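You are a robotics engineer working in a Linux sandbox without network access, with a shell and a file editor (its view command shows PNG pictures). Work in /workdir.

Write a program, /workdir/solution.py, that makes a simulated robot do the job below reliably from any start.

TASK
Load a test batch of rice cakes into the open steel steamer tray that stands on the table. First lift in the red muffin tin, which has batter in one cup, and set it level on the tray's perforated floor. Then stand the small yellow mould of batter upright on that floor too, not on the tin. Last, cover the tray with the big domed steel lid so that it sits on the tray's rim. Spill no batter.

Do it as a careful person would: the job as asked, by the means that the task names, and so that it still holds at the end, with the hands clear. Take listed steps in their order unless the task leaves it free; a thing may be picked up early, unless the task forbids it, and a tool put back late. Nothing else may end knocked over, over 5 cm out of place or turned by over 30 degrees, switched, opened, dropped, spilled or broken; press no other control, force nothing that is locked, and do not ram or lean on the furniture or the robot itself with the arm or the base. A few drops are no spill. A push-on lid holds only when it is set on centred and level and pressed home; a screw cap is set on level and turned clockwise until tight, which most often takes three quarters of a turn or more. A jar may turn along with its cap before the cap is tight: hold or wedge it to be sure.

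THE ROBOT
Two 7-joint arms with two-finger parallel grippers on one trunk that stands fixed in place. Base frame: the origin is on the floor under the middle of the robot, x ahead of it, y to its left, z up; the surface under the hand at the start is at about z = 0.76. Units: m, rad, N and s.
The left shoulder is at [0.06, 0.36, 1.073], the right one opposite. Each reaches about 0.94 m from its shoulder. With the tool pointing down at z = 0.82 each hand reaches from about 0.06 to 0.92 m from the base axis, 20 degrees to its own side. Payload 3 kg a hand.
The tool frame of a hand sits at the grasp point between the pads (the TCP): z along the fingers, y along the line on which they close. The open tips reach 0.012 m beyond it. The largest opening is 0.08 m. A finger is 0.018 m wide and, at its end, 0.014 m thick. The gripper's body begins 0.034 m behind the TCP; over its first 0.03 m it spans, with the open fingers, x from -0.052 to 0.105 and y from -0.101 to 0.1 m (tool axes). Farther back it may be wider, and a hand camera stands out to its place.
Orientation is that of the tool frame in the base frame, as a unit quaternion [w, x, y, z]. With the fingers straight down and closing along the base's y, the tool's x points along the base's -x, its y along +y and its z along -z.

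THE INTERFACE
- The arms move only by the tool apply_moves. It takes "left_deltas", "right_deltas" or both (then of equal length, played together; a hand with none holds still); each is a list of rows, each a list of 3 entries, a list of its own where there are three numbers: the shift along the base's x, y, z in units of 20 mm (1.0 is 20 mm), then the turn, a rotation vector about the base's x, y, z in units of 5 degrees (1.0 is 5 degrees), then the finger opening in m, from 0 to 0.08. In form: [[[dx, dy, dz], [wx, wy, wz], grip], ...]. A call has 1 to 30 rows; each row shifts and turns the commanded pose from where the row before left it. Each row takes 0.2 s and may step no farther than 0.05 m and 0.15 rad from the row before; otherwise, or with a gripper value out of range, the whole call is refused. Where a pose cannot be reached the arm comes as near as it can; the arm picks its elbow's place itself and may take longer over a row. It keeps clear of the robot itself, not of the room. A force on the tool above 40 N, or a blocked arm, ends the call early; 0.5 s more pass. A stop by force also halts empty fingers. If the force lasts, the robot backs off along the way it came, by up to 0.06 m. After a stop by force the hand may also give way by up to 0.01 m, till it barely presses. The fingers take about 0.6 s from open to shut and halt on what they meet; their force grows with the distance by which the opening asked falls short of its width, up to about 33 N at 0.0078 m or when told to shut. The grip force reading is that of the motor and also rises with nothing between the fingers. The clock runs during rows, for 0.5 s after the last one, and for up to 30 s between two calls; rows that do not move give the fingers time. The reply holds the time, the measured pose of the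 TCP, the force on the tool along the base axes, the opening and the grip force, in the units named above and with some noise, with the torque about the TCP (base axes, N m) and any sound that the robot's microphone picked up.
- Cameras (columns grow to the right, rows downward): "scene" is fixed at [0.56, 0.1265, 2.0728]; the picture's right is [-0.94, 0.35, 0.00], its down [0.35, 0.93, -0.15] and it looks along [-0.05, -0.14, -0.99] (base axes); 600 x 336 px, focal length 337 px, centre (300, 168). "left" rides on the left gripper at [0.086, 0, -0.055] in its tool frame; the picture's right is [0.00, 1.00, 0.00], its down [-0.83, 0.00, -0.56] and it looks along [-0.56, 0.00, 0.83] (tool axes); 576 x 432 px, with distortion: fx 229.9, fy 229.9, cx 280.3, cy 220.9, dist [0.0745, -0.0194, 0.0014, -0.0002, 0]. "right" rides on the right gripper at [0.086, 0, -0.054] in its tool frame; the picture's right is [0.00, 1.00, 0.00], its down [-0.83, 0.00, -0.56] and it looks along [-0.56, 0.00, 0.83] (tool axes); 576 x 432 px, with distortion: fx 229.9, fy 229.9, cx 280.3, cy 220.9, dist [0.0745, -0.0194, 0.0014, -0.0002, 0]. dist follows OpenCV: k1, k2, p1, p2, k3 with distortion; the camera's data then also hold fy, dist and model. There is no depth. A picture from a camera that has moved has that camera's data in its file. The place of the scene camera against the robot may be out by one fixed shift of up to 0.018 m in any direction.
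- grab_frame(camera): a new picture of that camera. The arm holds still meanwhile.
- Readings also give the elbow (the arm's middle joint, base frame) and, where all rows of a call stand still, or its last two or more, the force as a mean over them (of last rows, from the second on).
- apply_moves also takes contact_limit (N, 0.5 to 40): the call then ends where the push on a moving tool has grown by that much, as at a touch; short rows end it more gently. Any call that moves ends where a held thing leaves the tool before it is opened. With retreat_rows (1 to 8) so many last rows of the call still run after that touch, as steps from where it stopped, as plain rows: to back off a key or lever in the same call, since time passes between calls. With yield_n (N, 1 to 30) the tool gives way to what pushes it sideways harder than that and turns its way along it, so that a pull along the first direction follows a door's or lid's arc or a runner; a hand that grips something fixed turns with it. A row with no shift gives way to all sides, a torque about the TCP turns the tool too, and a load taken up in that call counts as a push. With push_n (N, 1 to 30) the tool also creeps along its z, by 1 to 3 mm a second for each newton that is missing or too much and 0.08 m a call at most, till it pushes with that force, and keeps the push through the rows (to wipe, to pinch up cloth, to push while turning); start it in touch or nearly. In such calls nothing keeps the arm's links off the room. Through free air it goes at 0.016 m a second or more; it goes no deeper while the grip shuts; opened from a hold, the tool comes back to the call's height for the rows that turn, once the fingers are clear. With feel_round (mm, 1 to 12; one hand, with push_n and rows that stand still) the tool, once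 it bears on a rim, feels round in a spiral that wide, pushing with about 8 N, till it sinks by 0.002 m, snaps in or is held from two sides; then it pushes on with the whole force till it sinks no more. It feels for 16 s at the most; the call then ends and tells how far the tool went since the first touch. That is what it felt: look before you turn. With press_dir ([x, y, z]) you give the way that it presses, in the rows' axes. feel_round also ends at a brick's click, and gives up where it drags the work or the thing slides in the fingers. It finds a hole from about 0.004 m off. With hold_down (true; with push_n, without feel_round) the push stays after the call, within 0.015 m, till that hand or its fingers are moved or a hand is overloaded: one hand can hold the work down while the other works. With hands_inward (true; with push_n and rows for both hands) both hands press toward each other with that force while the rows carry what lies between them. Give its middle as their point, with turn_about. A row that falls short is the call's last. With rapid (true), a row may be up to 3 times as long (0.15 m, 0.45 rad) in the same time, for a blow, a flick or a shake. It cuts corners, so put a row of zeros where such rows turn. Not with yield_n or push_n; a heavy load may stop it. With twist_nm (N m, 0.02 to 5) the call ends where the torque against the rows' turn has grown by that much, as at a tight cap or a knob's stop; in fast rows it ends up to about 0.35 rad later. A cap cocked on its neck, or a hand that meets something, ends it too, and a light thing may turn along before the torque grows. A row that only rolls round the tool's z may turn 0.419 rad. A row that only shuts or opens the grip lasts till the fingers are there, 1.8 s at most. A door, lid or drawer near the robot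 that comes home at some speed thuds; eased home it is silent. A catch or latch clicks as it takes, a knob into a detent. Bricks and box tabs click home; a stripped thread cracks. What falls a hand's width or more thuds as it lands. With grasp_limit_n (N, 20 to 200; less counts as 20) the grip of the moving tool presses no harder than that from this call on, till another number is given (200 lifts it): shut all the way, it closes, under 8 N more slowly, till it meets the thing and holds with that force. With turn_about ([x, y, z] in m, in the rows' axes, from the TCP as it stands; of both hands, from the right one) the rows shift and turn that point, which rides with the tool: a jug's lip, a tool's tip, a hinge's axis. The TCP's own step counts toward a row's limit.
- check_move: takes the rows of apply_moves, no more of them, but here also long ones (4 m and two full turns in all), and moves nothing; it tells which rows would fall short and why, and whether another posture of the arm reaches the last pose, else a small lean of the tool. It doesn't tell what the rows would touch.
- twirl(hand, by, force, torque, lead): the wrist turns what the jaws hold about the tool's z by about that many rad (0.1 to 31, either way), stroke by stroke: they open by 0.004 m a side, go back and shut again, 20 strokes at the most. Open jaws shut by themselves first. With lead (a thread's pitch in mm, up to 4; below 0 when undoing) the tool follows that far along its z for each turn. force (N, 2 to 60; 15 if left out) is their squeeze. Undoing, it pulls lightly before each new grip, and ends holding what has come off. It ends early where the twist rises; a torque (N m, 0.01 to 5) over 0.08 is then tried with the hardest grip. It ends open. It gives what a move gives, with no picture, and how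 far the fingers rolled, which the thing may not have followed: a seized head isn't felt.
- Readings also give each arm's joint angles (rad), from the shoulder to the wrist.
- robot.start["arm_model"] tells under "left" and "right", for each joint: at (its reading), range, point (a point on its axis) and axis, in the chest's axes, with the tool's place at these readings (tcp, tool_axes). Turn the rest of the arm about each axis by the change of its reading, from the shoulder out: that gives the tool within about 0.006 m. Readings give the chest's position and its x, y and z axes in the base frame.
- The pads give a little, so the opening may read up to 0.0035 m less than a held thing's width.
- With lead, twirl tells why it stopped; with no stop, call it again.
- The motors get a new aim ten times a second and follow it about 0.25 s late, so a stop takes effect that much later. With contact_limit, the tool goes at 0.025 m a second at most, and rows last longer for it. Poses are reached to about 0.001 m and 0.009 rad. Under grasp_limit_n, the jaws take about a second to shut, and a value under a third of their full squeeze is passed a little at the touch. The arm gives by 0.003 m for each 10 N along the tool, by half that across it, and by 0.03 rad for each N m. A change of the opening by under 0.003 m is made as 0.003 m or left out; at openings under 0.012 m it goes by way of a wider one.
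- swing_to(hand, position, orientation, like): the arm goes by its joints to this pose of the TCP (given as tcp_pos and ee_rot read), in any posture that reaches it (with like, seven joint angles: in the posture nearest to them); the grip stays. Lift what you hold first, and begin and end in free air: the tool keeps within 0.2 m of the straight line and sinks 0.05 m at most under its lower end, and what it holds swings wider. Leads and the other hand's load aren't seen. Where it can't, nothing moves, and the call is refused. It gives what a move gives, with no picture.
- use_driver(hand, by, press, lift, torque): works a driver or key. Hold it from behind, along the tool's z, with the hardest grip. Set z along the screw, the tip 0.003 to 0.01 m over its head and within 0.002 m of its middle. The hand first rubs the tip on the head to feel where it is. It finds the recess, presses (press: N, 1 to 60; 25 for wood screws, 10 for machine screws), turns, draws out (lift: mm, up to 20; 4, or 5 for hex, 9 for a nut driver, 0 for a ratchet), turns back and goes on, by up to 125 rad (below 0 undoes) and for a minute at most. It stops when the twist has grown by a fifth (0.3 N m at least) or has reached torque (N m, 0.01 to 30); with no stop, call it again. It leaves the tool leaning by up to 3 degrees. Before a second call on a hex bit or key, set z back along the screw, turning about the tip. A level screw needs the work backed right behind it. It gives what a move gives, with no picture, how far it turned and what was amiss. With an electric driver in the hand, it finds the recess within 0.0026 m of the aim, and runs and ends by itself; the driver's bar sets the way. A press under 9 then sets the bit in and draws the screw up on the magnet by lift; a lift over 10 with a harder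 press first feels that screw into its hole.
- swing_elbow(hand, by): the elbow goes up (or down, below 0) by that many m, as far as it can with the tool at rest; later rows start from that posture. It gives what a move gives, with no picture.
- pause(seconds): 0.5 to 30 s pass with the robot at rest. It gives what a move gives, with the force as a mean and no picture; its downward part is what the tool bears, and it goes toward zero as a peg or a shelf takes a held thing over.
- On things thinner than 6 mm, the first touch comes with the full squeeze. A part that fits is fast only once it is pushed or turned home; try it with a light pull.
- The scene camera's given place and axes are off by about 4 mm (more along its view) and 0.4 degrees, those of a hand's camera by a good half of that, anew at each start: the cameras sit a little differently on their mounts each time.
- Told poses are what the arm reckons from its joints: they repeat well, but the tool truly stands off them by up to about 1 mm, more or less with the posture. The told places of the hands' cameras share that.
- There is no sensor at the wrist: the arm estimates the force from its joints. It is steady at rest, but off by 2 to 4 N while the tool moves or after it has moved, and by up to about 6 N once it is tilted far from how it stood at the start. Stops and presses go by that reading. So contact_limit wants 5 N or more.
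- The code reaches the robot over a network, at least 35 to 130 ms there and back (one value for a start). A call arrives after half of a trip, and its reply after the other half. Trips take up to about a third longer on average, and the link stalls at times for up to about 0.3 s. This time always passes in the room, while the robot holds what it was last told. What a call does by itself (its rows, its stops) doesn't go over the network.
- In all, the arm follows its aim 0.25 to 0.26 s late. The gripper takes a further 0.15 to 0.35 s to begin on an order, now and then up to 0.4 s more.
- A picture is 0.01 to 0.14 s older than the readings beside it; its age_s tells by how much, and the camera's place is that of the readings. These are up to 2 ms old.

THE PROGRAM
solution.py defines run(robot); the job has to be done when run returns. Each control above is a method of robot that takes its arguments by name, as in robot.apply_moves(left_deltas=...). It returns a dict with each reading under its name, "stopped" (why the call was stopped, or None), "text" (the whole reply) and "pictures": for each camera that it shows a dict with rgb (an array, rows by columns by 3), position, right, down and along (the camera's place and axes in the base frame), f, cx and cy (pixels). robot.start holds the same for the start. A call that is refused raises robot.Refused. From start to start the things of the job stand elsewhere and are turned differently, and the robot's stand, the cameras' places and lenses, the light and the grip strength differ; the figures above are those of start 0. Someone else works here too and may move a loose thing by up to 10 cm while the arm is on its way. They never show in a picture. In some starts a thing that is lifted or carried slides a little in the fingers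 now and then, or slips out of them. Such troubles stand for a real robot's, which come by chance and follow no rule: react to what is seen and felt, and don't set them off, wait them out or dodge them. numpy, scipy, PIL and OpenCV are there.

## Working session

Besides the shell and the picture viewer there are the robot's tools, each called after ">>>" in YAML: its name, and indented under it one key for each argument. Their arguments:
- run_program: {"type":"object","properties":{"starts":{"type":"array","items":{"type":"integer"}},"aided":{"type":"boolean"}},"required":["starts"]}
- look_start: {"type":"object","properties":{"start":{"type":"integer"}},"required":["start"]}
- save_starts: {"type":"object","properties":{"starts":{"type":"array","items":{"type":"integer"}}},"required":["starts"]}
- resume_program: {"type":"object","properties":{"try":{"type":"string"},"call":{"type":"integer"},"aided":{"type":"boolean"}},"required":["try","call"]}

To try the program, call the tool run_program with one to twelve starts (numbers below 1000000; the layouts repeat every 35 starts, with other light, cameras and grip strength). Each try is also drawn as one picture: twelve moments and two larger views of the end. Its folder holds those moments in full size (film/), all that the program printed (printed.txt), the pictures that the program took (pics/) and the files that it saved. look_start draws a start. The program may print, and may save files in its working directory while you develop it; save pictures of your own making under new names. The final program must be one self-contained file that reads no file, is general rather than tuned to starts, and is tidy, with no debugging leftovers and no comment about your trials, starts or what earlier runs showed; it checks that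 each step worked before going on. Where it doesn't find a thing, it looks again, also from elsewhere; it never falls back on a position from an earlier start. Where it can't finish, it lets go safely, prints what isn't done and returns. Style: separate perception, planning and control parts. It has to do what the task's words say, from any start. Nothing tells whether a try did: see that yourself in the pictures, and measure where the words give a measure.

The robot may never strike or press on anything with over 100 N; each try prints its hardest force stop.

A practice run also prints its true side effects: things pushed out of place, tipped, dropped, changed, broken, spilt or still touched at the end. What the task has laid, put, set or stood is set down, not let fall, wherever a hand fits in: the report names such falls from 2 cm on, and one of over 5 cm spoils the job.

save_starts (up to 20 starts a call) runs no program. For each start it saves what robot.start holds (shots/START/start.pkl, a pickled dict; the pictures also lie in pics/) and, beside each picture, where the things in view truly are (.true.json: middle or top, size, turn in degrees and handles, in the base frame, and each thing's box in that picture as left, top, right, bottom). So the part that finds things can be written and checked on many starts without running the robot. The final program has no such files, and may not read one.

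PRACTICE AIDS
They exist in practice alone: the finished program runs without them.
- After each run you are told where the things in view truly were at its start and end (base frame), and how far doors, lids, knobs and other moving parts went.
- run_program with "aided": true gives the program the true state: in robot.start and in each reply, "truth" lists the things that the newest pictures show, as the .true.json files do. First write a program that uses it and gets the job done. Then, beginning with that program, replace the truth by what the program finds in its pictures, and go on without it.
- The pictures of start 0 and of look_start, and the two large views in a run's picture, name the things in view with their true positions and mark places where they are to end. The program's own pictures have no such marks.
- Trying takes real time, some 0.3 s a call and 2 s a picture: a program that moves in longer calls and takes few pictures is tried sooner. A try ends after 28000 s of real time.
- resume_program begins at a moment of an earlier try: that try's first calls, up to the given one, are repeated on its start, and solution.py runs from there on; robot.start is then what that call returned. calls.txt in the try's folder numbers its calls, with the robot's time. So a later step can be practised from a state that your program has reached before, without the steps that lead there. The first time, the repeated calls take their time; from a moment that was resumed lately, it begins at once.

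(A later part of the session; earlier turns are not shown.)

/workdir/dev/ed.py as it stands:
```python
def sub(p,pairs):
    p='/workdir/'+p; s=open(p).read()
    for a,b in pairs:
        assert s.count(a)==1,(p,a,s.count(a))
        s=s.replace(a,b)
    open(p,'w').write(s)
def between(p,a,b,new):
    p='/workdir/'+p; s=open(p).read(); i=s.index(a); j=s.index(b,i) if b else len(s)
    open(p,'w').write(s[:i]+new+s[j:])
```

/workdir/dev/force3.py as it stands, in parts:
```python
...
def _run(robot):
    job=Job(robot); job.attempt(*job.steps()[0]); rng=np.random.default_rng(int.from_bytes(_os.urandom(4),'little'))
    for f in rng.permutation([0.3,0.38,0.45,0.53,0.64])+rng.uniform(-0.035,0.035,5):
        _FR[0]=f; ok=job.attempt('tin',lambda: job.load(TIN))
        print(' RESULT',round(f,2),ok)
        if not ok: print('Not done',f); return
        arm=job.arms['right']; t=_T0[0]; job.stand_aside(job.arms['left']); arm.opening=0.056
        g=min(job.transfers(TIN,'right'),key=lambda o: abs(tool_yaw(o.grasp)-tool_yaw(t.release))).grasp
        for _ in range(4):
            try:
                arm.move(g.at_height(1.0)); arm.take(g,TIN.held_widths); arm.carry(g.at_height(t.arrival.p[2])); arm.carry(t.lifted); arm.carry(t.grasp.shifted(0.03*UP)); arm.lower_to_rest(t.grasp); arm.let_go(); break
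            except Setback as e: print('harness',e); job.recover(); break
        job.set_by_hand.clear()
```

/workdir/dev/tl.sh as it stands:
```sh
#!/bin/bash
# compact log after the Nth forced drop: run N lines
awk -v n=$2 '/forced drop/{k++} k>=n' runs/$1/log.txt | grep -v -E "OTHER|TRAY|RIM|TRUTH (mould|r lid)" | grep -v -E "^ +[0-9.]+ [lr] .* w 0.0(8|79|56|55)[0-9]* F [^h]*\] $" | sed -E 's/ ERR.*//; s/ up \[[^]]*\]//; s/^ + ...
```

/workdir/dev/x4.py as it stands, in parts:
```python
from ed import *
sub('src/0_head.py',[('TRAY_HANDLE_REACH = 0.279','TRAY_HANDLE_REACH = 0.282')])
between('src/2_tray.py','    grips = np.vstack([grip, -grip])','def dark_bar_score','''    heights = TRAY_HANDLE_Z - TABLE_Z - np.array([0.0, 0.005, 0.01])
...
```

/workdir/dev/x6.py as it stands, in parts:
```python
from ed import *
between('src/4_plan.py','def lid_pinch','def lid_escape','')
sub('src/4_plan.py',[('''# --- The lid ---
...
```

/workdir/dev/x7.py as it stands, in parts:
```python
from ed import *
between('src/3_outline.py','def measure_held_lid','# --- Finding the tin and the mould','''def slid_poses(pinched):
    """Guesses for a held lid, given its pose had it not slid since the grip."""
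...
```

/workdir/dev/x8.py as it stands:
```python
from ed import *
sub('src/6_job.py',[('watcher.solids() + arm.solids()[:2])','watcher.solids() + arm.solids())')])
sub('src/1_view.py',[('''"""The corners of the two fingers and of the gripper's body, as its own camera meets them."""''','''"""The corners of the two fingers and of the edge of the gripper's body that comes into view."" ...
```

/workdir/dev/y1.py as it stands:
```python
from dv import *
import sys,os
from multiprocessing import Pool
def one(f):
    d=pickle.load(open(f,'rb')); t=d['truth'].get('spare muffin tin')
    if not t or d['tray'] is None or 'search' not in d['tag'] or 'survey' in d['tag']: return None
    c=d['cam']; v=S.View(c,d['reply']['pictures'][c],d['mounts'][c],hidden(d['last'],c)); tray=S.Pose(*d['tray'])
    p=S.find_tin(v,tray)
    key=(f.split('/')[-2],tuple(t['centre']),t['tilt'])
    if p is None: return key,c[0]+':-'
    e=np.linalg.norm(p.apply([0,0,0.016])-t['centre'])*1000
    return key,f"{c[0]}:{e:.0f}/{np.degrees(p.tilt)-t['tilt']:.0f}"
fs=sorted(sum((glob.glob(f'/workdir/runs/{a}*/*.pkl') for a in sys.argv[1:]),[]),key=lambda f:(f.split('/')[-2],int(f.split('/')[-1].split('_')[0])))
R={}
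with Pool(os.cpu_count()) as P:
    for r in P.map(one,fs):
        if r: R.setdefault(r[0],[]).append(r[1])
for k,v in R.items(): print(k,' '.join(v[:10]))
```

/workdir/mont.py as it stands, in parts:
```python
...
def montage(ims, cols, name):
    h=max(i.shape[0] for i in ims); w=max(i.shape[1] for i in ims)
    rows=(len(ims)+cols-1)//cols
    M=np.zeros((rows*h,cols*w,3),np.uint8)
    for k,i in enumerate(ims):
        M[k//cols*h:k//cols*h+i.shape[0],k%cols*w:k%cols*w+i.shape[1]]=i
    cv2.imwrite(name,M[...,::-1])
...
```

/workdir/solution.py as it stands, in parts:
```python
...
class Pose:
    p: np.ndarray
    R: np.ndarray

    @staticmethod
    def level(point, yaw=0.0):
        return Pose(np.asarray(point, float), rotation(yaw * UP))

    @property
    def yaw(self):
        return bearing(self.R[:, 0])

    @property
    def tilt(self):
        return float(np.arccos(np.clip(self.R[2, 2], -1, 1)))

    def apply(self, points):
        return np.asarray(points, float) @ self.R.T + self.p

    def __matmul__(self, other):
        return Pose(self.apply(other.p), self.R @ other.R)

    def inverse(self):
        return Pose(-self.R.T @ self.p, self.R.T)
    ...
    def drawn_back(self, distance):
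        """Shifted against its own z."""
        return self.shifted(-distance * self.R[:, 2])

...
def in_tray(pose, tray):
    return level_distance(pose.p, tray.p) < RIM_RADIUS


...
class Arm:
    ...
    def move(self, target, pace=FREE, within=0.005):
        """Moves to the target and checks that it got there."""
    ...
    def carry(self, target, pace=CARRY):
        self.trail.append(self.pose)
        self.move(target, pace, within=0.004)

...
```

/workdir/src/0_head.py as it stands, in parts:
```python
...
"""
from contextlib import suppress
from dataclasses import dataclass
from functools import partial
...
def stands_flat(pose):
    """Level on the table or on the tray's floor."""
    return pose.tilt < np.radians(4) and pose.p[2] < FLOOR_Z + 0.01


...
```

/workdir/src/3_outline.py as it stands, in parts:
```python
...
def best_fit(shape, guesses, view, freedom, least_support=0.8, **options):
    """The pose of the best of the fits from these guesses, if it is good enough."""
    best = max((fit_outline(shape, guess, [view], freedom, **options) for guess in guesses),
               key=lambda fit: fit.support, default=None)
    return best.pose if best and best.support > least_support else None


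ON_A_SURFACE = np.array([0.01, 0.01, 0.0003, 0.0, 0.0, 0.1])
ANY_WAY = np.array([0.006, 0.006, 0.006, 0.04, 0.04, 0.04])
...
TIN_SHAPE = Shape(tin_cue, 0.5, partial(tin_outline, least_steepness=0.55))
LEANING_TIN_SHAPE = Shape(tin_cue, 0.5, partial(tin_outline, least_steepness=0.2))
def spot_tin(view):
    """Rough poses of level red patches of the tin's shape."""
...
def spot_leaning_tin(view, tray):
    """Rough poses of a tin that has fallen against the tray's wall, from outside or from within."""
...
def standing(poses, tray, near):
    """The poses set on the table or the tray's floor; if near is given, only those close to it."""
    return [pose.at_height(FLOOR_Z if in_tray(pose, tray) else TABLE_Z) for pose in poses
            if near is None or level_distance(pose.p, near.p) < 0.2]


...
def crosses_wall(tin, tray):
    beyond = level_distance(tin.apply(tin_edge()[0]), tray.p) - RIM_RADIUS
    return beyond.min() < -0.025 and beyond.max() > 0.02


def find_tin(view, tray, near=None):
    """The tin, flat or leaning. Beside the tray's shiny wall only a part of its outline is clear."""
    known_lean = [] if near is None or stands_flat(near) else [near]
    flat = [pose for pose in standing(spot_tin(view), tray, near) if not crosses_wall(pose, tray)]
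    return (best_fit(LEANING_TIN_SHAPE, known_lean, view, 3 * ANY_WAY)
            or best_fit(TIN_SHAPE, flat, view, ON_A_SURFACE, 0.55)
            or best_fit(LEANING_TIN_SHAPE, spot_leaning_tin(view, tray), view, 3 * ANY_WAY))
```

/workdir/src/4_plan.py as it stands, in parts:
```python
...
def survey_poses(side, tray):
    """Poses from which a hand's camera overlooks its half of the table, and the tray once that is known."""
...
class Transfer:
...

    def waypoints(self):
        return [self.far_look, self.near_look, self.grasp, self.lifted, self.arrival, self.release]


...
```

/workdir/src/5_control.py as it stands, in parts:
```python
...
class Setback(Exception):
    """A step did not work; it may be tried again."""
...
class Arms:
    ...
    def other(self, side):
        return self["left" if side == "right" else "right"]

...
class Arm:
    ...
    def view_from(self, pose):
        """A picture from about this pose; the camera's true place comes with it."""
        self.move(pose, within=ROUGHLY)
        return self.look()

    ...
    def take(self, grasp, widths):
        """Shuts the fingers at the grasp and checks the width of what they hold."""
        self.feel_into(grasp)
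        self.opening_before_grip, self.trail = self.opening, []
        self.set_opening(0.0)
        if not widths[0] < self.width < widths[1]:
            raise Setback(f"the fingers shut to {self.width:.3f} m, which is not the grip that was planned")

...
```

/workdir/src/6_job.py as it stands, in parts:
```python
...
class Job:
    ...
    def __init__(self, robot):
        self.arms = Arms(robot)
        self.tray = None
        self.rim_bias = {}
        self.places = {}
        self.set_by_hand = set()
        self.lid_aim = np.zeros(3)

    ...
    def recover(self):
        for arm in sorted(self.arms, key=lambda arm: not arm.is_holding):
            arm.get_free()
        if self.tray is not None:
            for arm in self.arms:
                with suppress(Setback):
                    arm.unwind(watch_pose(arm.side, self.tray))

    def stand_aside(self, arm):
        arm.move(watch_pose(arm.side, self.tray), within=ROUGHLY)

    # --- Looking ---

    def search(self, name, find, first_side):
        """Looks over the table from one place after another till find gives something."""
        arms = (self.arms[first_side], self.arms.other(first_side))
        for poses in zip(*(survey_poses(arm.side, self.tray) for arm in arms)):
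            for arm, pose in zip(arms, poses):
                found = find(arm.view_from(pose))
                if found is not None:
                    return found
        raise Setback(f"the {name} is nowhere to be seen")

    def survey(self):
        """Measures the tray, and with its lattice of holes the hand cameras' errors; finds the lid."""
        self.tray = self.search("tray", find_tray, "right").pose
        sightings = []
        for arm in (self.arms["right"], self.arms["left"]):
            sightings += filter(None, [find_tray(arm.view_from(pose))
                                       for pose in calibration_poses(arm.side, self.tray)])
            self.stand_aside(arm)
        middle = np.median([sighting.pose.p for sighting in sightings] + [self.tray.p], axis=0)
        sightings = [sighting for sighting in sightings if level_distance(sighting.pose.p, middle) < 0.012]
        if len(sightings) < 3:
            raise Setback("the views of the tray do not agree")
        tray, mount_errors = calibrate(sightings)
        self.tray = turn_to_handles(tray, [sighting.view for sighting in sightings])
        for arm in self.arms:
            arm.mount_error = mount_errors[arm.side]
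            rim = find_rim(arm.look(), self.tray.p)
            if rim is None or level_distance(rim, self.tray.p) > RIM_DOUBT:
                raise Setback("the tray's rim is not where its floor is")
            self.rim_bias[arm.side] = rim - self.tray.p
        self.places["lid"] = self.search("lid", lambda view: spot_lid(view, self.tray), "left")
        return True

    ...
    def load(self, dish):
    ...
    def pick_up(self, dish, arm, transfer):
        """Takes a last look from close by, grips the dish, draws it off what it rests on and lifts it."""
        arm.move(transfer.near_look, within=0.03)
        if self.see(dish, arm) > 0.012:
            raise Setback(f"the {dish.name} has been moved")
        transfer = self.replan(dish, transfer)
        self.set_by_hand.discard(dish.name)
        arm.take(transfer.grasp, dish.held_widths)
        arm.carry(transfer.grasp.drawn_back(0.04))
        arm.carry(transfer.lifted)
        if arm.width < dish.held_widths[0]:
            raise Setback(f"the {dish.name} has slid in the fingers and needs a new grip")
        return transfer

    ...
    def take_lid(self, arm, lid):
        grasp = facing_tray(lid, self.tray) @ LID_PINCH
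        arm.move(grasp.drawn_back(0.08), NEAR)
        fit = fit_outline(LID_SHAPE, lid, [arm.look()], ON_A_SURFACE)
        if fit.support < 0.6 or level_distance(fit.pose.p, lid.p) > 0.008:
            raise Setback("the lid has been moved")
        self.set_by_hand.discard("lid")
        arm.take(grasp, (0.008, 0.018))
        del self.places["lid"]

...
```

```bash
cd /workdir; echo == 3; dev/tl.sh 033_start3 3 16 | cut -c1-130; echo == 28; dev/tl.sh 033_start28 4 36 | cut -c1-130; echo == 9; dev/tl.sh 033_start9 1 36 | grep -v -E "PIC|CHECK" | cut -c1-130
```

```text
== 3
While tin: forced drop at 0.67.
265.2 r 1 [0.6052, -0.1798, 0.936] w 0.0 F [0.6, 1.7, 0.8] q [-0.5, 0.4, 0.9, 2.1, -0.4, 0.8, -0.2] 
PIC 33 right _run.search
FIT n tin 1 sup 0.66 [0.6577, -0.1445, 0.7628] yaw 37.0 tilt 0.00
PIC 34 left _run.approach.choose_transfer.follow_tray
CHECK ['right_deltas'] every row is in reach
PIC 35 right _run.approach.see
FIT n tin 1 sup 0.82 [0.6587, -0.1453, 0.7626] yaw 36.3 tilt 0.00
PIC 36 right _run.pick_up.see
FIT n tin 1 sup 0.51 [0.6587, -0.1454, 0.7629] yaw 36.4 tilt 0.00
While tin: the tin is not where it was expected.
PIC 37 right _run.search
FIT n tin 1 sup 0.68 [0.6579, -0.144, 0.7628] yaw 37.0 tilt 0.00
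PIC 38 left _run.approach.choose_transfer.follow_tray
CHECK ['right_deltas'] every row is in reach
PIC 39 right _run.approach.see
== 28
While tin: forced drop at 0.54.
487.6 r 1 [0.6138, -0.1476, 0.9355] w 0.0 F [0.6, 1.9, -1.3] q [-1.7, -0.8, 1.9, 2.0, 0.9, 1.1, -1.1] 
PIC 64 right _run.search
FIT n tin 1 sup 0.85 [0.6433, -0.147, 0.8036] yaw 53.4 tilt 42.59
PIC 65 left _run.approach.choose_transfer.follow_tray
CHECK ['right_deltas'] every row is in reach
PIC 66 right _run.approach.see
FIT n tin 1 sup 0.83 [0.6251, -0.1414, 0.8384] yaw 43.9 tilt 45.03
PIC 67 right _run.pick_up.see
FIT n tin 1 sup 0.88 [0.625, -0.1415, 0.8383] yaw 43.8 tilt 44.74
TRUTH n tin ([0.63, -0.137, 0.854], 45, None) 134.0
514.0 r 1 [0.6355, -0.131, 0.8555] w 0.0296 F [0.3, 2.0, 8.3] q [-2.2, -1.3, 2.0, 1.0, 0.6, 2.0, -0.7] 
TRUTH n tin ([0.649, -0.118, 0.87], 45, None) 134.0
TRUTH  tray ([0.78, -0.043, 0.763], None, None) -70.0
515.9 r 3 [0.6553, -0.112, 0.8788] w 0.0253 F [0.8, 1.9, -2.0] q [-2.4, -1.4, 2.1, 0.6, 0.6, 2.1, -0.6] 
TRUTH n tin ([0.636, -0.132, 0.954], 1, None) 134.0
519.9 r 13 [0.6358, -0.1314, 0.9662] w 0.0253 F [0.4, 0.5, -5.0] q [-1.7, -0.9, 1.8, 1.8, 0.9, 1.2, -1.0] 
While tin: the tin has slid in the fingers and needs a new grip.
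520.7 r 1 [0.6358, -0.1314, 0.9662] w 0.0253 F [0.4, 0.7, -5.0] q [-1.7, -0.9, 1.8, 1.8, 0.9, 1.2, -1.0] 
TRUTH n tin ([0.649, -0.119, 0.869], 45, None) 134.0
523.9 r 13 [0.6552, -0.1129, 0.878] w 0.0253 F [1.7, 2.8, -1.1] q [-2.3, -1.4, 2.1, 0.6, 0.6, 2.1, -0.6] 
TRUTH n tin ([0.64, -0.127, 0.855], 46, None) 134.0
526.0 r 11 [0.646, -0.1204, 0.8641] w 0.0252 F [1.5, 2.3, -2.5] q [-2.2, -1.4, 2.1, 0.8, 0.6, 2.0, -0.6] stopped in row 7 (right h
527.1 r 7 [0.6462, -0.1206, 0.8641] w 0.0252 F [1.0, 2.9, 0.5] q [-2.2, -1.4, 2.1, 0.8, 0.6, 2.0, -0.6] stopped in row 3 (right ha
TRUTH n tin ([0.64, -0.129, 0.855], 44, None) 131.0
PIC 68 right _run.search
PIC 69 left _run.search
FIT n tin 1 sup 0.86 [0.6374, -0.1269, 0.8341] yaw 53.2 tilt 38.95
PIC 70 left _run.approach.choose_transfer.follow_tray
While watching: MOVED [0.7809, -0.0434, 0.76] yaw 109.7 tilt 0.00
PIC 71 left _run.approach.choose_transfer.follow_tray
CHECK ['right_deltas'] right hand would fall short: row 6 (row 6: the arm is stretched; short by 0.032 m and 0.087 rad; another po
PIC 72 right _run.approach.choose_transfer.follow_tray
CHECK ['left_deltas'] left hand would fall short: row 3, 4, 5, 6, 7, 8, 14, 15, 16, 17, 18 (row 3: the arm is stretched; short by 
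CHECK ['left_deltas'] left hand would fall short: row 3, 4, 5, 6, 7, 14, 15, 16, 17, 18 (row 3: the arm is stretched; short by 0.1
While tin: the tin or its place in the tray is out of reach.
== 9
While tin: forced drop at 0.41.
56.1 r 1 [0.5081, -0.2215, 0.9346] w 0.0 F [-3.4, -0.7, -0.6] q [-0.1, -0.0, 0.4, 2.5, 0.0, 0.7, -0.8] 
TRUTH n tin ([0.486, -0.25, 0.808], 28, None) 28.0
TRUTH  tray ([0.742, -0.091, 0.763], None, None) -68.0
TRUTH n tin ([0.473, -0.257, 0.776], 0, None) 32.0
FIT n tin 1 sup 0.90 [0.4734, -0.258, 0.7599] yaw 122.5 tilt 0.00
While watching: MOVED [0.7421, -0.0929, 0.76] yaw 112.3 tilt 0.00
FIT n tin 1 sup 0.93 [0.4731, -0.2572, 0.76] yaw 122.4 tilt 0.00
74.6 r 6 [0.4387, -0.2788, 0.9072] w 0.0032 F [-0.6, 2.1, 1.5] q [-0.4, -0.2, 0.7, 2.8, 0.3, 0.6, 1.0] 
76.2 r 5 [0.4387, -0.2789, 0.8123] w 0.0032 F [0.4, 0.5, 0.3] q [-0.5, 0.2, 0.6, 2.7, -0.4, 0.3, 1.5] 
78.6 r 9 [0.4384, -0.2797, 0.7773] w 0.0032 F [-0.2, 0.1, 0.7] q [-0.3, 0.3, 0.4, 2.7, -0.7, 0.2, 1.7] 
TRUTH n tin ([0.442, -0.276, 0.776], 0, None) 32.0
80.6 r 7 [0.3958, -0.3043, 0.7781] w 0.003 F [2.6, 0.9, 5.3] q [-0.3, 0.2, 0.3, 2.8, -0.7, 0.1, 1.7] 
TRUTH n tin ([0.441, -0.276, 0.776], 0, None) 32.0
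82.0 r 4 [0.3955, -0.3051, 0.8569] w 0.0032 F [0.9, -0.2, 0.2] q [-0.6, -0.2, 0.8, 2.9, 0.4, 0.4, 0.9] 
84.2 r 8 [0.3962, -0.3049, 1.0098] w 0.0032 F [-0.1, 1.8, 0.0] q [-0.4, -0.7, 0.6, 2.8, 0.4, 1.0, 0.8] 
86.6 r 9 [0.4235, -0.2309, 1.1707] w 0.0032 F [-0.7, -0.6, 0.0] q [-0.3, -0.4, 0.5, 2.1, 0.2, 1.7, 0.1] 
FIT n tin 1 sup 1.00 [0.442, -0.2773, 0.7598] yaw 121.9 tilt 0.00
FIT n tin 1 sup 1.00 [0.4414, -0.2766, 0.76] yaw 122.0 tilt 0.00
FIT n tin 1 sup 0.98 [0.4419, -0.2767, 0.7601] yaw 121.9 tilt 0.00
99.4 r 1 [0.4413, -0.2772, 0.7778] w 0.03 F [-1.2, 1.8, 2.0] q [-0.5, 0.3, 0.5, 2.7, -0.8, 0.2, 1.8] 
TRUTH n tin ([0.441, -0.277, 0.812], 3, None) 32.0
100.8 r 3 [0.4413, -0.2774, 0.8165] w 0.0289 F [0.4, -0.1, -1.9] q [-0.6, 0.2, 0.7, 2.7, -0.5, 0.3, 1.6] 
TRUTH n tin ([0.444, -0.278, 0.776], 0, None) 32.0
102.0 r 8 [0.4427, -0.2768, 0.8621] w 0.0 F [-1.4, 1.1, 0.2] q [-0.8, -0.0, 1.0, 2.8, 0.1, 0.4, 1.2] stopped in row 4 (right hand)
While tin: it slipped out of the fingers.
```

```bash
cd /workdir/dev && python - <<'E'
from ed import *
sub('src/3_outline.py',[("ON_A_SURFACE, 0.55)\n            or","ON_A_SURFACE, 0.4)\n            or")])
sub('src/4_plan.py',[
("""    def waypoints(self):
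        return [self.far_look, self.near_look, self.grasp, self.lifted, self.arrival, self.release]
""",'''    @property
    def drawn_off(self):
        return self.grasp.drawn_back(0.04)

    def waypoints(self):
        """The poses that have to be in reach."""
        return [self.far_look, self.drawn_off, self.grasp, self.lifted, self.arrival, self.release]
'''),
])
sub('src/6_job.py',[
("arm.move(transfer.near_look, within=0.03)","arm.move(transfer.near_look, within=0.045)"),
("arm.carry(transfer.grasp.drawn_back(0.04))","arm.carry(transfer.drawn_off)"),
("        if arm.width < dish.held_widths[0]:\n","        if arm.width < dish.held_widths[0] and not in_tray(transfer.grasp, self.tray):\n"),
])
sub('dev/force3.py',[("rng.permutation([0.3,0.38,0.45,0.53,0.64])+rng.uniform(-0.035,0.035,5)","np.array([0.53,0.66,0.47,0.39])+rng.uniform(-0.025,0.025,4)"),
("        job.set_by_hand.clear()\n","        job.set_by_hand.clear(); job.recover()\n")])
E
cd /workdir && cat src/[0-9]*.py dev/debug.py dev/force3.py > solution.py && python -m py_compile solution.py && rm -rf __pycache__; awk 'length > 120' src/*.py; python - <<'E'
import cv2,pickle,glob,numpy as np
from mont import montage
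ims=[]
for r,n in(('033_start3',36),('033_start28',67),('033_start22',20)):
    d=pickle.load(open(glob.glob(f'runs/{r}/{n:02d}_*.pkl')[0],'rb')); im=np.ascontiguousarray(d['reply']['pictures'][d['cam']]['rgb']); cv2.putText(im,r+' '+d['tag'][-22:],(5,20),0,0.6,(255,255,0),2); ims.append(im)
montage(ims,3,'pics/t033.png')
E
```

```text
(no output)
```

View /workdir/pics/t033.png

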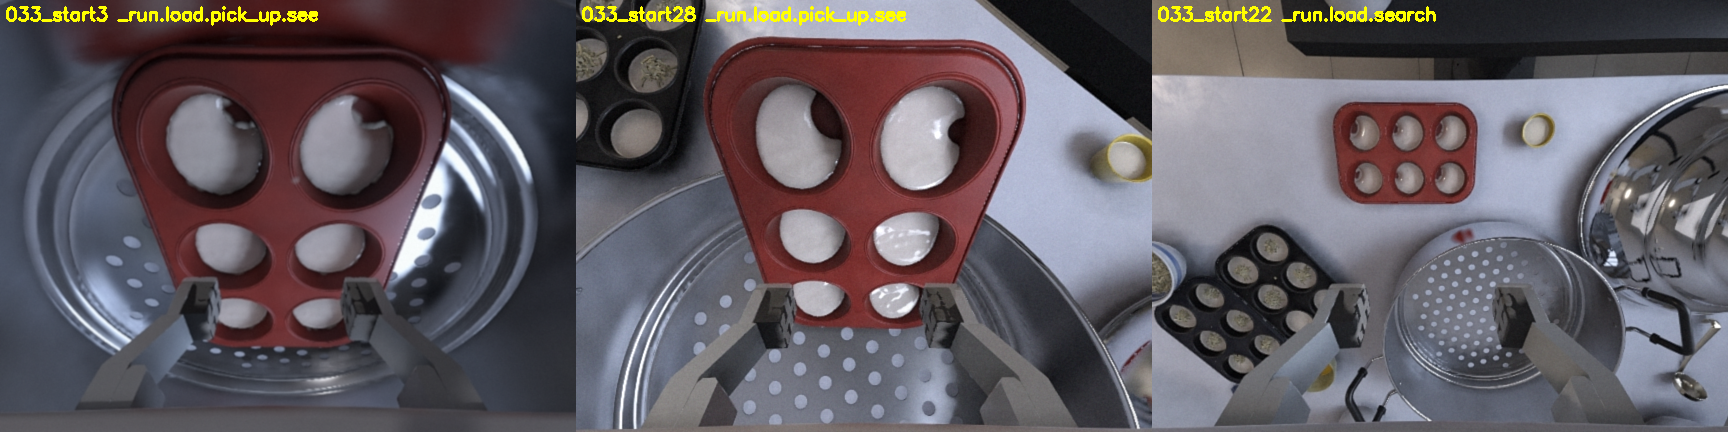

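>>> run_program:
  starts: [24,28,3,27]
  aided: true

```text
start 24: the program ran to its end; ended at 207 s after 152 calls; force stops 0; side effects: none; picture: runs/034_start24/film.png
truly, at the start (base frame, m): spare muffin tin middle [0.46, -0.28, 0.776], turned 0.0 degrees; upper steamer tray top [0.82, -0.1, 0.763], turned -70.0 degrees; puto mould middle [0.419, -0.032, 0.775], turned -135.0 degrees; steamer lid middle [0.57, 0.3, 0.874], turned -90.0 degrees; rim of the upper steamer tray top [0.82, -0.1, 0.866], turned -78.0 degrees
truly, at the end (base frame, m): spare muffin tin middle [0.631, -0.211, 0.898], turned -35.0 degrees; upper steamer tray top [0.82, -0.1, 0.763], turned -70.0 degrees; puto mould middle [0.419, -0.032, 0.775], turned -135.0 degrees; steamer lid middle [0.57, 0.3, 0.874], turned -90.0 degrees; rim of the upper steamer tray top [0.82, -0.1, 0.866], turned -78.0 degrees; anthurium leaf middle [1.012, -0.453, 1.012], turned to 0.1 degrees (shut -25.0, open 35.0); anthurium flower middle [1.076, -0.507, 1.108], turned to 0.0 degrees (shut -25.0, open 35.0); part-topped muffin tin middle [0.74, -0.552, 0.776], turned 127.0 degrees
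truly, parts that move: anthurium leaf turns from -25 (shut) to 35 (open) degrees: 0.1 at the start, 0.1 to 0.1 on the way, 0.1 at the end; anthurium leaf turns from -25 (shut) to 35 (open) degrees: 0 at the start, 0 to 0 on the way, 0 at the end; anthurium leaf turns from -25 (shut) to 35 (open) degrees: 0 at the start, 0 to 0 on the way, 0 at the end; anthurium flower turns from -25 (shut) to 35 (open) degrees: -0 at the start, -0 to -0 on the way, -0 at the end; anthurium leaf turns from -25 (shut) to 35 (open) degrees: 0.1 at the start, 0.1 to 0.1 on the way, 0.1 at the end; anthurium leaf turns from -25 (shut) to 35 (open) degrees: 0.1 at the start, 0.1 to 0.1 on the way, 0.1 at the end; anthurium flower turns from -25 (shut) to 35 (open) degrees: 0 at the start, 0 to 0 on the way, 0 at the end; anthurium flower turns from -25 (shut) to 35 (open) degrees: 0 at the start, 0 to 0 on the way, 0 at the end
While tin: forced drop at 0.51.
While tin: the tin is not where it was expected.
While tin: the tin is not where it was expected.
While tin: the tin is not where it was expected.
While tin: the tin is not where it was expected.
While tin: the tin is not where it was expected.
While tin: the tin is not where it was expected.
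While tin: the tin is not where it was expected.
Not done 0.5094034241014407

start 28: the program ran to its end; ended at 498 s after 294 calls; force stops 0; side effects: none; picture: runs/034_start28/film.png
truly, at the start (base frame, m): spare muffin tin middle [0.41, -0.23, 0.776], turned 0.0 degrees; upper steamer tray top [0.77, -0.05, 0.763], turned -70.0 degrees; puto mould middle [0.341, 0.019, 0.775], turned -92.0 degrees; steamer lid middle [0.52, 0.35, 0.874], turned -90.0 degrees; rim of the upper steamer tray top [0.77, -0.05, 0.866], turned -78.0 degrees; anthurium leaf middle [0.962, -0.404, 1.012], turned to 0.1 degrees (shut -25.0, open 35.0); upper steamer tray middle [0.77, -0.05, 0.85], turned -70.0 degrees; part-topped muffin tin middle [0.69, -0.502, 0.776], turned 127.0 degrees; anthurium flower middle [1.026, -0.457, 1.108], turned to 0.0 degrees (shut -25.0, open 35.0)
truly, at the end (base frame, m): spare muffin tin middle [0.409, -0.23, 0.776], turned 180.0 degrees; upper steamer tray top [0.78, -0.044, 0.763], turned -70.0 degrees; puto mould middle [0.341, 0.019, 0.775], turned -92.0 degrees; steamer lid middle [0.52, 0.35, 0.874], turned -90.0 degrees; rim of the upper steamer tray top [0.78, -0.044, 0.866], turned -78.0 degrees; anthurium leaf middle [0.962, -0.404, 1.012], turned to 0.1 degrees (shut -25.0, open 35.0); anthurium flower middle [1.026, -0.457, 1.108], turned to 0.0 degrees (shut -25.0, open 35.0); anthurium flower middle [1.085, -0.328, 1.143], turned to -0.0 degrees (shut -25.0, open 35.0); anthurium leaf middle [0.99, -0.473, 0.93], turned to 0.1 degrees (shut -25.0, open 35.0); part-topped muffin tin middle [0.69, -0.502, 0.776], turned 127.0 degrees
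truly, parts that move: anthurium leaf turns from -25 (shut) to 35 (open) degrees: 0.1 at the start, 0 to 0.1 on the way, 0.1 at the end; anthurium flower turns from -25 (shut) to 35 (open) degrees: 0 at the start, 0 to 0 on the way, -0 at the end; anthurium leaf turns from -25 (shut) to 35 (open) degrees: 0.1 at the start, 0.1 to 0.1 on the way, 0.1 at the end; anthurium leaf turns from -25 (shut) to 35 (open) degrees: 0 at the start, 0 to 0 on the way, 0 at the end; anthurium leaf turns from -25 (shut) to 35 (open) degrees: 0 at the start, 0 to 0 on the way, 0 at the end; anthurium flower turns from -25 (shut) to 35 (open) degrees: -0 at the start, -0 to -0 on the way, -0 at the end; anthurium leaf turns from -25 (shut) to 35 (open) degrees: 0.1 at the start, 0.1 to 0.1 on the way, 0.1 at the end; anthurium leaf turns from -25 (shut) to 35 (open) degrees: 0.1 at the start, 0.1 to 0.1 on the way, 0.1 at the end
While tin: forced drop at 0.53.
While tin: forced drop at 0.67.
While tin: forced drop at 0.49.
While tin: forced drop at 0.40.
While watching: MOVED [0.7793, -0.0453, 0.76] yaw 110.0 tilt 0.00 up [0.0, 0.0] ERR [-0.7, -1.3, -0.0]

start 3: the program ran to its end; ended at 454 s after 271 calls; force stops 0; side effects: none; picture: runs/034_start3/film.png
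truly, at the start (base frame, m): spare muffin tin middle [0.36, -0.28, 0.776], turned 0.0 degrees; upper steamer tray top [0.72, -0.1, 0.763], turned -70.0 degrees; puto mould middle [0.321, -0.06, 0.775], turned 157.0 degrees; steamer lid middle [0.47, 0.3, 0.874], turned -90.0 degrees; rim of the upper steamer tray top [0.72, -0.1, 0.866], turned -78.0 degrees
truly, at the end (base frame, m): spare muffin tin middle [0.36, -0.279, 0.776], turned -180.0 degrees; upper steamer tray top [0.728, -0.094, 0.763], turned -70.0 degrees; puto mould middle [0.321, -0.06, 0.775], turned 157.0 degrees; steamer lid middle [0.47, 0.3, 0.874], turned -90.0 degrees; rim of the upper steamer tray top [0.728, -0.094, 0.866], turned -78.0 degrees; anthurium leaf middle [0.912, -0.453, 1.012], turned to 0.1 degrees (shut -25.0, open 35.0); anthurium flower middle [0.976, -0.507, 1.108], turned to 0.0 degrees (shut -25.0, open 35.0); anthurium flower middle [1.035, -0.378, 1.143], turned to -0.0 degrees (shut -25.0, open 35.0); part-topped muffin tin middle [0.64, -0.552, 0.776], turned 127.0 degrees
truly, parts that move: anthurium leaf turns from -25 (shut) to 35 (open) degrees: 0.1 at the start, 0.1 to 0.1 on the way, 0.1 at the end; anthurium leaf turns from -25 (shut) to 35 (open) degrees: 0 at the start, 0 to 0 on the way, 0 at the end; anthurium leaf turns from -25 (shut) to 35 (open) degrees: 0 at the start, 0 to 0 on the way, 0 at the end; anthurium flower turns from -25 (shut) to 35 (open) degrees: -0 at the start, -0 to -0 on the way, -0 at the end; anthurium leaf turns from -25 (shut) to 35 (open) degrees: 0.1 at the start, 0.1 to 0.1 on the way, 0.1 at the end; anthurium leaf turns from -25 (shut) to 35 (open) degrees: 0.1 at the start, 0.1 to 0.1 on the way, 0.1 at the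 end; anthurium flower turns from -25 (shut) to 35 (open) degrees: 0 at the start, 0 to 0 on the way, 0 at the end; anthurium leaf turns from -25 (shut) to 35 (open) degrees: 0.1 at the start, 0.1 to 0.1 on the way, 0.1 at the end
While tin: forced drop at 0.54.
While tin: forced drop at 0.65.
While tin: forced drop at 0.46.
While tin: forced drop at 0.38.
While watching: MOVED [0.7283, -0.0922, 0.76] yaw 109.8 tilt 0.00 up [0.0, 0.0] ERR [0.3, 1.8, -0.0]

start 27: the program ran to its end; ended at 519 s after 311 calls; force stops 5, the hardest at 40 N; side effects: none; picture: runs/034_start27/film.png
truly, at the start (base frame, m): spare muffin tin middle [0.36, -0.38, 0.776], turned 0.0 degrees; upper steamer tray top [0.72, -0.2, 0.763], turned -70.0 degrees; puto mould middle [0.32, -0.196, 0.775], turned -93.0 degrees; steamer lid middle [0.47, 0.2, 0.874], turned -90.0 degrees; rim of the upper steamer tray top [0.72, -0.2, 0.866], turned -78.0 degrees
truly, at the end (base frame, m): spare muffin tin middle [0.361, -0.378, 0.776], turned -180.0 degrees; upper steamer tray top [0.723, -0.198, 0.763], turned -70.0 degrees; puto mould middle [0.32, -0.196, 0.775], turned -93.0 degrees; steamer lid middle [0.47, 0.2, 0.874], turned -90.0 degrees; rim of the upper steamer tray top [0.723, -0.198, 0.866], turned -78.0 degrees; anthurium leaf middle [0.912, -0.553, 1.012], turned to 0.1 degrees (shut -25.0, open 35.0)
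truly, parts that move: anthurium leaf turns from -25 (shut) to 35 (open) degrees: 0.1 at the start, 0.1 to 0.1 on the way, 0.1 at the end; anthurium leaf turns from -25 (shut) to 35 (open) degrees: 0 at the start, 0 to 0 on the way, 0 at the end; anthurium leaf turns from -25 (shut) to 35 (open) degrees: 0.1 at the start, 0.1 to 0.1 on the way, 0.1 at the end; anthurium leaf turns from -25 (shut) to 35 (open) degrees: 0.1 at the start, 0.1 to 0.1 on the way, 0.1 at the end; anthurium leaf turns from -25 (shut) to 35 (open) degrees: 0.1 at the start, 0 to 0.1 on the way, 0.1 at the end; anthurium flower turns from -25 (shut) to 35 (open) degrees: -0 at the start, -0 to -0 on the way, -0 at the end; anthurium leaf turns from -25 (shut) to 35 (open) degrees: 0 at the start, 0 to 0 on the way, 0 at the end; anthurium's soil slides from 0 (shut) to 1 (open) mm: -0 at the start, -0 to -0 on the way, -0 at the end
While tin: forced drop at 0.52.
While tin: the tin is not where it was expected.
While tin: forced drop at 0.65.
While tin: forced drop at 0.45.
While tin: forced drop at 0.40.
```

```bash
cd /workdir; echo == 24; dev/tl.sh 034_start24 1 18 | cut -c1-130; echo == 27; dev/tl.sh 034_start27 1 16 | cut -c1-130; grep -n -B3 -A1 "passed its" runs/034_start27/log.txt | grep -v OTHER | cut -c1-190 | head -40; grep -n "forced" runs/034_start27/log.txt
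```

```text
== 24
While tin: forced drop at 0.51.
55.8 r 1 [0.6314, -0.2106, 0.9359] w 0.0 F [0.6, -0.7, -0.2] q [0.0, 0.3, 0.3, 2.1, -0.1, 0.8, -0.6] 
PIC 13 right _run.search
FIT n tin 1 sup 0.51 [0.7755, -0.186, 0.7631] yaw 55.4 tilt 0.00
PIC 14 right _run.approach.choose_transfer.follow_tray
CHECK ['left_deltas'] left hand would fall short: row 2, 3, 4, 5, 6, 7, 8, 9, 10, 11, 12, 13, 14, 15, 16, 17, 18 (row 2: the arm i
CHECK ['left_deltas'] left hand would fall short: row 2, 3, 4, 5, 6, 7, 8, 9, 10, 11, 12, 13, 14, 15, 16, 17, 18 (row 2: the arm i
PIC 15 left _run.approach.choose_transfer.follow_tray
CHECK ['right_deltas'] every row is in reach
PIC 16 right _run.approach.see
FIT n tin 1 sup 0.30 [0.6393, -0.1583, 0.8449] yaw 68.8 tilt 37.74
While tin: the tin is not where it was expected.
PIC 17 right _run.search
FIT n tin 1 sup 0.53 [0.7754, -0.1864, 0.7631] yaw 55.6 tilt 0.00
PIC 18 right _run.approach.choose_transfer.follow_tray
CHECK ['left_deltas'] left hand would fall short: row 2, 3, 4, 5, 6, 7, 8, 9, 10, 11, 12, 13, 14, 15, 16, 17, 18 (row 2: the arm i
CHECK ['left_deltas'] left hand would fall short: row 2, 3, 4, 5, 6, 7, 8, 9, 10, 11, 12, 13, 14, 15, 16, 17, 18 (row 2: the arm i
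PIC 19 left _run.approach.choose_transfer.follow_tray
== 27
While tin: forced drop at 0.52.
63.5 r 1 [0.5498, -0.3043, 0.9364] w 0.0 F [-0.1, 0.2, 0.2] q [1.1, 0.1, -0.9, 2.4, 0.1, 0.7, -0.9] 
PIC 13 right _run.search
FIT n tin 1 sup 0.87 [0.5825, -0.3439, 0.8298] yaw 131.1 tilt 26.58
PIC 14 left _run.approach.choose_transfer.follow_tray
CHECK ['right_deltas'] every row is in reach
PIC 15 right _run.approach.see
FIT n tin 1 sup 0.12 [0.5932, -0.3501, 0.8353] yaw 125.9 tilt 19.33
FIT n tin 1 sup 0.65 [0.5515, -0.359, 0.8456] yaw 112.2 tilt 37.17
While tin: the tin is not where it was expected.
PIC 16 right _run.search
FIT n tin 1 sup 0.84 [0.5666, -0.3223, 0.843] yaw 38.2 tilt 42.13
PIC 17 left _run.approach.choose_transfer.follow_tray
CHECK ['right_deltas'] every row is in reach
PIC 18 right _run.approach.see
FIT n tin 1 sup 1.00 [0.5683, -0.3212, 0.8391] yaw 37.7 tilt 42.14
143-      TRUTH n tin ([0.36, -0.38, 0.807], 0, None) 0.0
144-   146.7 r 8 [0.3599, -0.3799, 0.8077] w 0.0304 F [0.3, -0.4, -3.4] q [0.4, 0.0, -0.4, 3.0, 0.1, 0.1, -1.7] 
145-      TRUTH n tin ([0.36, -0.378, 0.776], 0, None) 0.0
146:   149.2 r 11 [0.3601, -0.3785, 0.777] w 0.0306 F [1.0, 0.4, -4.1] q [0.1, 0.2, -0.0, 2.9, 0.7, 0.0, -2.1] stopped in row 10 (right hand): the force on the tool passed its limit at 40 N 
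147-   150.4 r 1 [0.3601, -0.3785, 0.7772] w 0.0556 F [1.0, 0.5, 0.5] q [0.1, 0.2, -0.0, 2.9, 0.7, 0.0, -2.1] 
--
237-      TRUTH n tin ([0.36, -0.379, 0.802], 0, None) 0.0
238-   248.3 r 8 [0.3596, -0.3787, 0.8077] w 0.0286 F [-0.6, 0.0, -4.4] q [0.7, 0.0, -0.7, 3.0, 0.1, 0.1, -1.7] 
239-      TRUTH n tin ([0.36, -0.379, 0.776], 0, None) 0.0
240:   250.6 r 11 [0.3599, -0.3785, 0.7817] w 0.0286 F [0.1, -0.6, -3.4] q [0.4, 0.2, -0.2, 2.9, 0.9, 0.1, -2.3] stopped in row 9 (right hand): the force on the tool passed its limit at 40 N
241-      TRUTH n tin ([0.36, -0.378, 0.777], 0, None) 0.0
242:   251.4 r 5 [0.3598, -0.3781, 0.7819] w 0.0286 F [0.4, -0.1, -3.3] q [0.4, 0.2, -0.2, 2.9, 0.9, 0.1, -2.3] stopped in row 2 (right hand): the force on the tool passed its limit at 40 N 
243-      TRUTH n tin ([0.36, -0.378, 0.776], 0, None) 0.0
--
349-      TRUTH n tin ([0.36, -0.379, 0.802], 0, None) 0.0
350-   373.7 r 8 [0.3594, -0.3795, 0.8079] w 0.0279 F [0.6, -0.1, -3.2] q [-1.6, -0.2, 1.9, 2.9, 1.0, 0.3, -2.3] 
351-      TRUTH n tin ([0.359, -0.379, 0.776], 0, None) 0.0
352:   375.9 r 11 [0.3591, -0.3794, 0.7827] w 0.0281 F [0.3, 0.0, -4.1] q [-1.9, -0.4, 2.2, 2.9, 1.3, 0.3, -2.6] stopped in row 8 (right hand): the force on the tool passed its limit at 40 N
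353-   376.9 r 5 [0.3591, -0.3792, 0.7825] w 0.0279 F [-0.1, 0.1, -3.4] q [-1.9, -0.4, 2.2, 2.9, 1.3, 0.3, -2.6] stopped in row 2 (right hand): the force on the tool changed by as much as wa
--
475-      TRUTH n tin ([0.36, -0.38, 0.802], 0, None) -180.0
476-   504.8 r 8 [0.3596, -0.3798, 0.8086] w 0.0282 F [0.6, 1.1, -3.9] q [0.5, 0.0, -0.5, 3.0, 0.1, 0.1, -1.7] 
477-      TRUTH n tin ([0.361, -0.378, 0.777], 0, None) -180.0
478:   506.9 r 11 [0.3608, -0.3782, 0.7828] w 0.0282 F [0.7, -0.2, -3.3] q [0.2, 0.2, -0.1, 3.0, 0.6, 0.0, -2.1] stopped in row 8 (right hand): the force on the tool passed its limit at 40 N
479-      TRUTH n tin ([0.361, -0.378, 0.776], 0, None) -180.0
63:While tin: forced drop at 0.52.
180:While tin: forced drop at 0.65.
278:While tin: forced drop at 0.45.
392:While tin: forced drop at 0.40.
```

```bash
cd /workdir/dev && python - <<'E'
from ed import *
between('src/3_outline.py',"def find_tin(view",None,'''def find_tin(view, tray, near=None):
    """The tin, flat or leaning. A poor flat fit comes last: the tray's wall mirrors a tin that lies next to it."""
    known_lean = [] if near is None or stands_flat(near) else [near]
    flat = [pose for pose in standing(spot_tin(view), tray, near) if not crosses_wall(pose, tray)]
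    return (best_fit(LEANING_TIN_SHAPE, known_lean, view, 3 * ANY_WAY)
            or best_fit(TIN_SHAPE, flat, view, ON_A_SURFACE)
            or best_fit(LEANING_TIN_SHAPE, spot_leaning_tin(view, tray), view, 3 * ANY_WAY)
            or best_fit(TIN_SHAPE, flat, view, ON_A_SURFACE, 0.4))


''')
sub('src/0_head.py',[("from contextlib import suppress\n","from collections import Counter\nfrom contextlib import suppress\n")])
between('src/6_job.py',"    def search(self","    def survey(self):",'''    def search(self, name, find, first_side):
        """Looks over the table from one place after another till find gives something.

        If nothing has been gripped since the last search, that may have erred: this one goes on from the next place.
        """
        arms = (self.arms[first_side], self.arms.other(first_side))
        stations = [station for poses in zip(*(survey_poses(arm.side, self.tray) for arm in arms))
                    for station in zip(arms, poses)]
        for _ in stations:
            arm, pose = stations[self.looks[name] % len(stations)]
            self.looks[name] += 1
            found = find(arm.view_from(pose))
            if found is not None:
                return found
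        raise Setback(f"the {name} is nowhere to be seen")

    def grip(self, name, arm, grasp, widths):
        self.set_by_hand.discard(name)
        arm.take(grasp, widths)
        self.looks.clear()

''')
sub('src/6_job.py',[
("        self.set_by_hand = set()\n","        self.looks = Counter()\n        self.set_by_hand = set()\n"),
("""        self.set_by_hand.discard(dish.name)
        arm.take(transfer.grasp, dish.held_widths)
""","""        self.grip(dish.name, arm, transfer.grasp, dish.held_widths)
"""),
("""        self.set_by_hand.discard("lid")
        arm.take(grasp, (0.008, 0.018))
""","""        self.grip("lid", arm, grasp, (0.008, 0.018))
"""),
('''    def grip(self, name, arm, grasp, widths):
        self.set_by_hand.discard(name)
        arm.take(grasp, widths)
        self.looks.clear()

''',''),
('''    # --- Looking ---
''','''    def grip(self, name, arm, grasp, widths):
        self.set_by_hand.discard(name)
        arm.take(grasp, widths)
        self.looks.clear()

    # --- Looking ---
'''),
])
E
sed -i 's/for k,v in R.items(): print(k,/for k,v in R.items():\n    if k[1][2]>0.777 or any(x[2:] not in("0\/0","1\/0","2\/0") for x in v): print(k,/' y1.py; awk 'length > 120' ../src/*.py; time OMP_NUM_THREADS=1 python y1.py 031 032 033 034
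```

```text
('031_start2243', (0.56, -0.186, 0.852), 41) r:2/-1 l:41/-5 r:2/-0 r:2/-1 l:- r:3/-1 r:3/-1 l:- r:3/-1 r:3/-1
('032_start22', (0.585, -0.187, 0.855), 44) r:1/0 l:32/-4 r:4/-0 l:- r:- l:- r:- l:3/2
('032_start22', (0.541, -0.208, 0.898), 0) r:1/1 r:1/1 r:1/1 r:1/1 r:1/1 r:1/1 r:1/1
('032_start28', (0.536, -0.178, 0.852), 43) r:3/-0
('032_start28', (0.526, -0.143, 0.85), 40) r:3/-2
('032_start28', (0.672, -0.102, 0.852), 43) r:- l:- r:- l:- r:- l:- r:- l:- r:- l:-
('032_start3', (0.579, -0.192, 0.853), 43) r:2/0 l:68/-1 r:5/-0 l:- r:- l:- r:- l:3/1
('032_start3', (0.535, -0.209, 0.898), 0) r:3/1 r:3/1 r:3/1 r:3/1 r:3/1 r:3/1 r:3/1
('032_start9', (0.576, -0.215, 0.852), 41) r:2/-1 l:- r:3/-1
('032_start9', (0.652, -0.149, 0.779), 0) r:0/0 l:- r:1/0 l:- r:- l:- r:3/0 l:17/1 r:0/0 l:-
('033_start22', (0.566, -0.207, 0.852), 40) r:1/0
('033_start22', (0.587, -0.188, 0.854), 42) r:1/0
('033_start22', (0.493, -0.28, 0.817), 38) r:3/-1
('033_start28', (0.706, -0.099, 0.779), 0) r:- l:- r:57/0 r:- l:- r:57/0
('033_start28', (0.495, -0.192, 0.841), 35) r:3/-0
('033_start28', (0.619, -0.128, 0.854), 44) r:- l:18/-4 r:22/-1
('033_start28', (0.549, -0.229, 0.817), 38) r:2/-0
('033_start28', (0.63, -0.137, 0.854), 44) r:43/-1
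('033_start28', (0.64, -0.129, 0.855), 44) r:- l:13/-5 r:- l:- r:- l:- r:- l:- r:- l:-
('033_start3', (0.494, -0.279, 0.817), 38) r:5/-1
('033_start3', (0.577, -0.186, 0.853), 44) r:2/-0
('033_start3', (0.658, -0.146, 0.779), 0) r:2/0 r:2/0 r:2/0 r:2/0 r:2/0 r:2/0 r:2/0
('033_start9', (0.51, -0.23, 0.817), 38) r:2/-0
('033_start9', (0.602, -0.18, 0.852), 43) r:7/-1
('033_start9', (0.611, -0.176, 0.855), 46) r:- l:- r:1/-1
('033_start9', (0.615, -0.177, 0.853), 43) r:2/-1
('034_start24', (0.631, -0.211, 0.898), 0) r:189/0 r:189/0 r:189/0 r:189/0 r:189/0 r:190/0 r:188/0
('034_start27', (0.576, -0.314, 0.852), 42) r:33/-15 r:3/0
('034_start27', (0.657, -0.252, 0.779), 0) r:12/6
('034_start27', (0.527, -0.311, 0.898), 0) r:- l:- r:- l:- r:2/2
('034_start28', (0.625, -0.16, 0.852), 41) r:13/-1
('034_start28', (0.708, -0.102, 0.779), 0) r:- l:- r:57/0
('034_start28', (0.614, -0.15, 0.851), 42) r:- l:- r:3/-0
('034_start3', (0.573, -0.186, 0.853), 43) r:2/0
('034_start3', (0.656, -0.149, 0.779), 0) r:2/0
('034_start3', (0.53, -0.212, 0.898), 0) r:3/1
('034_start3', (0.488, -0.263, 0.816), 37) r:5/-0
real	2m41.030s
user	5m3.986s
sys	0m3.480s
```

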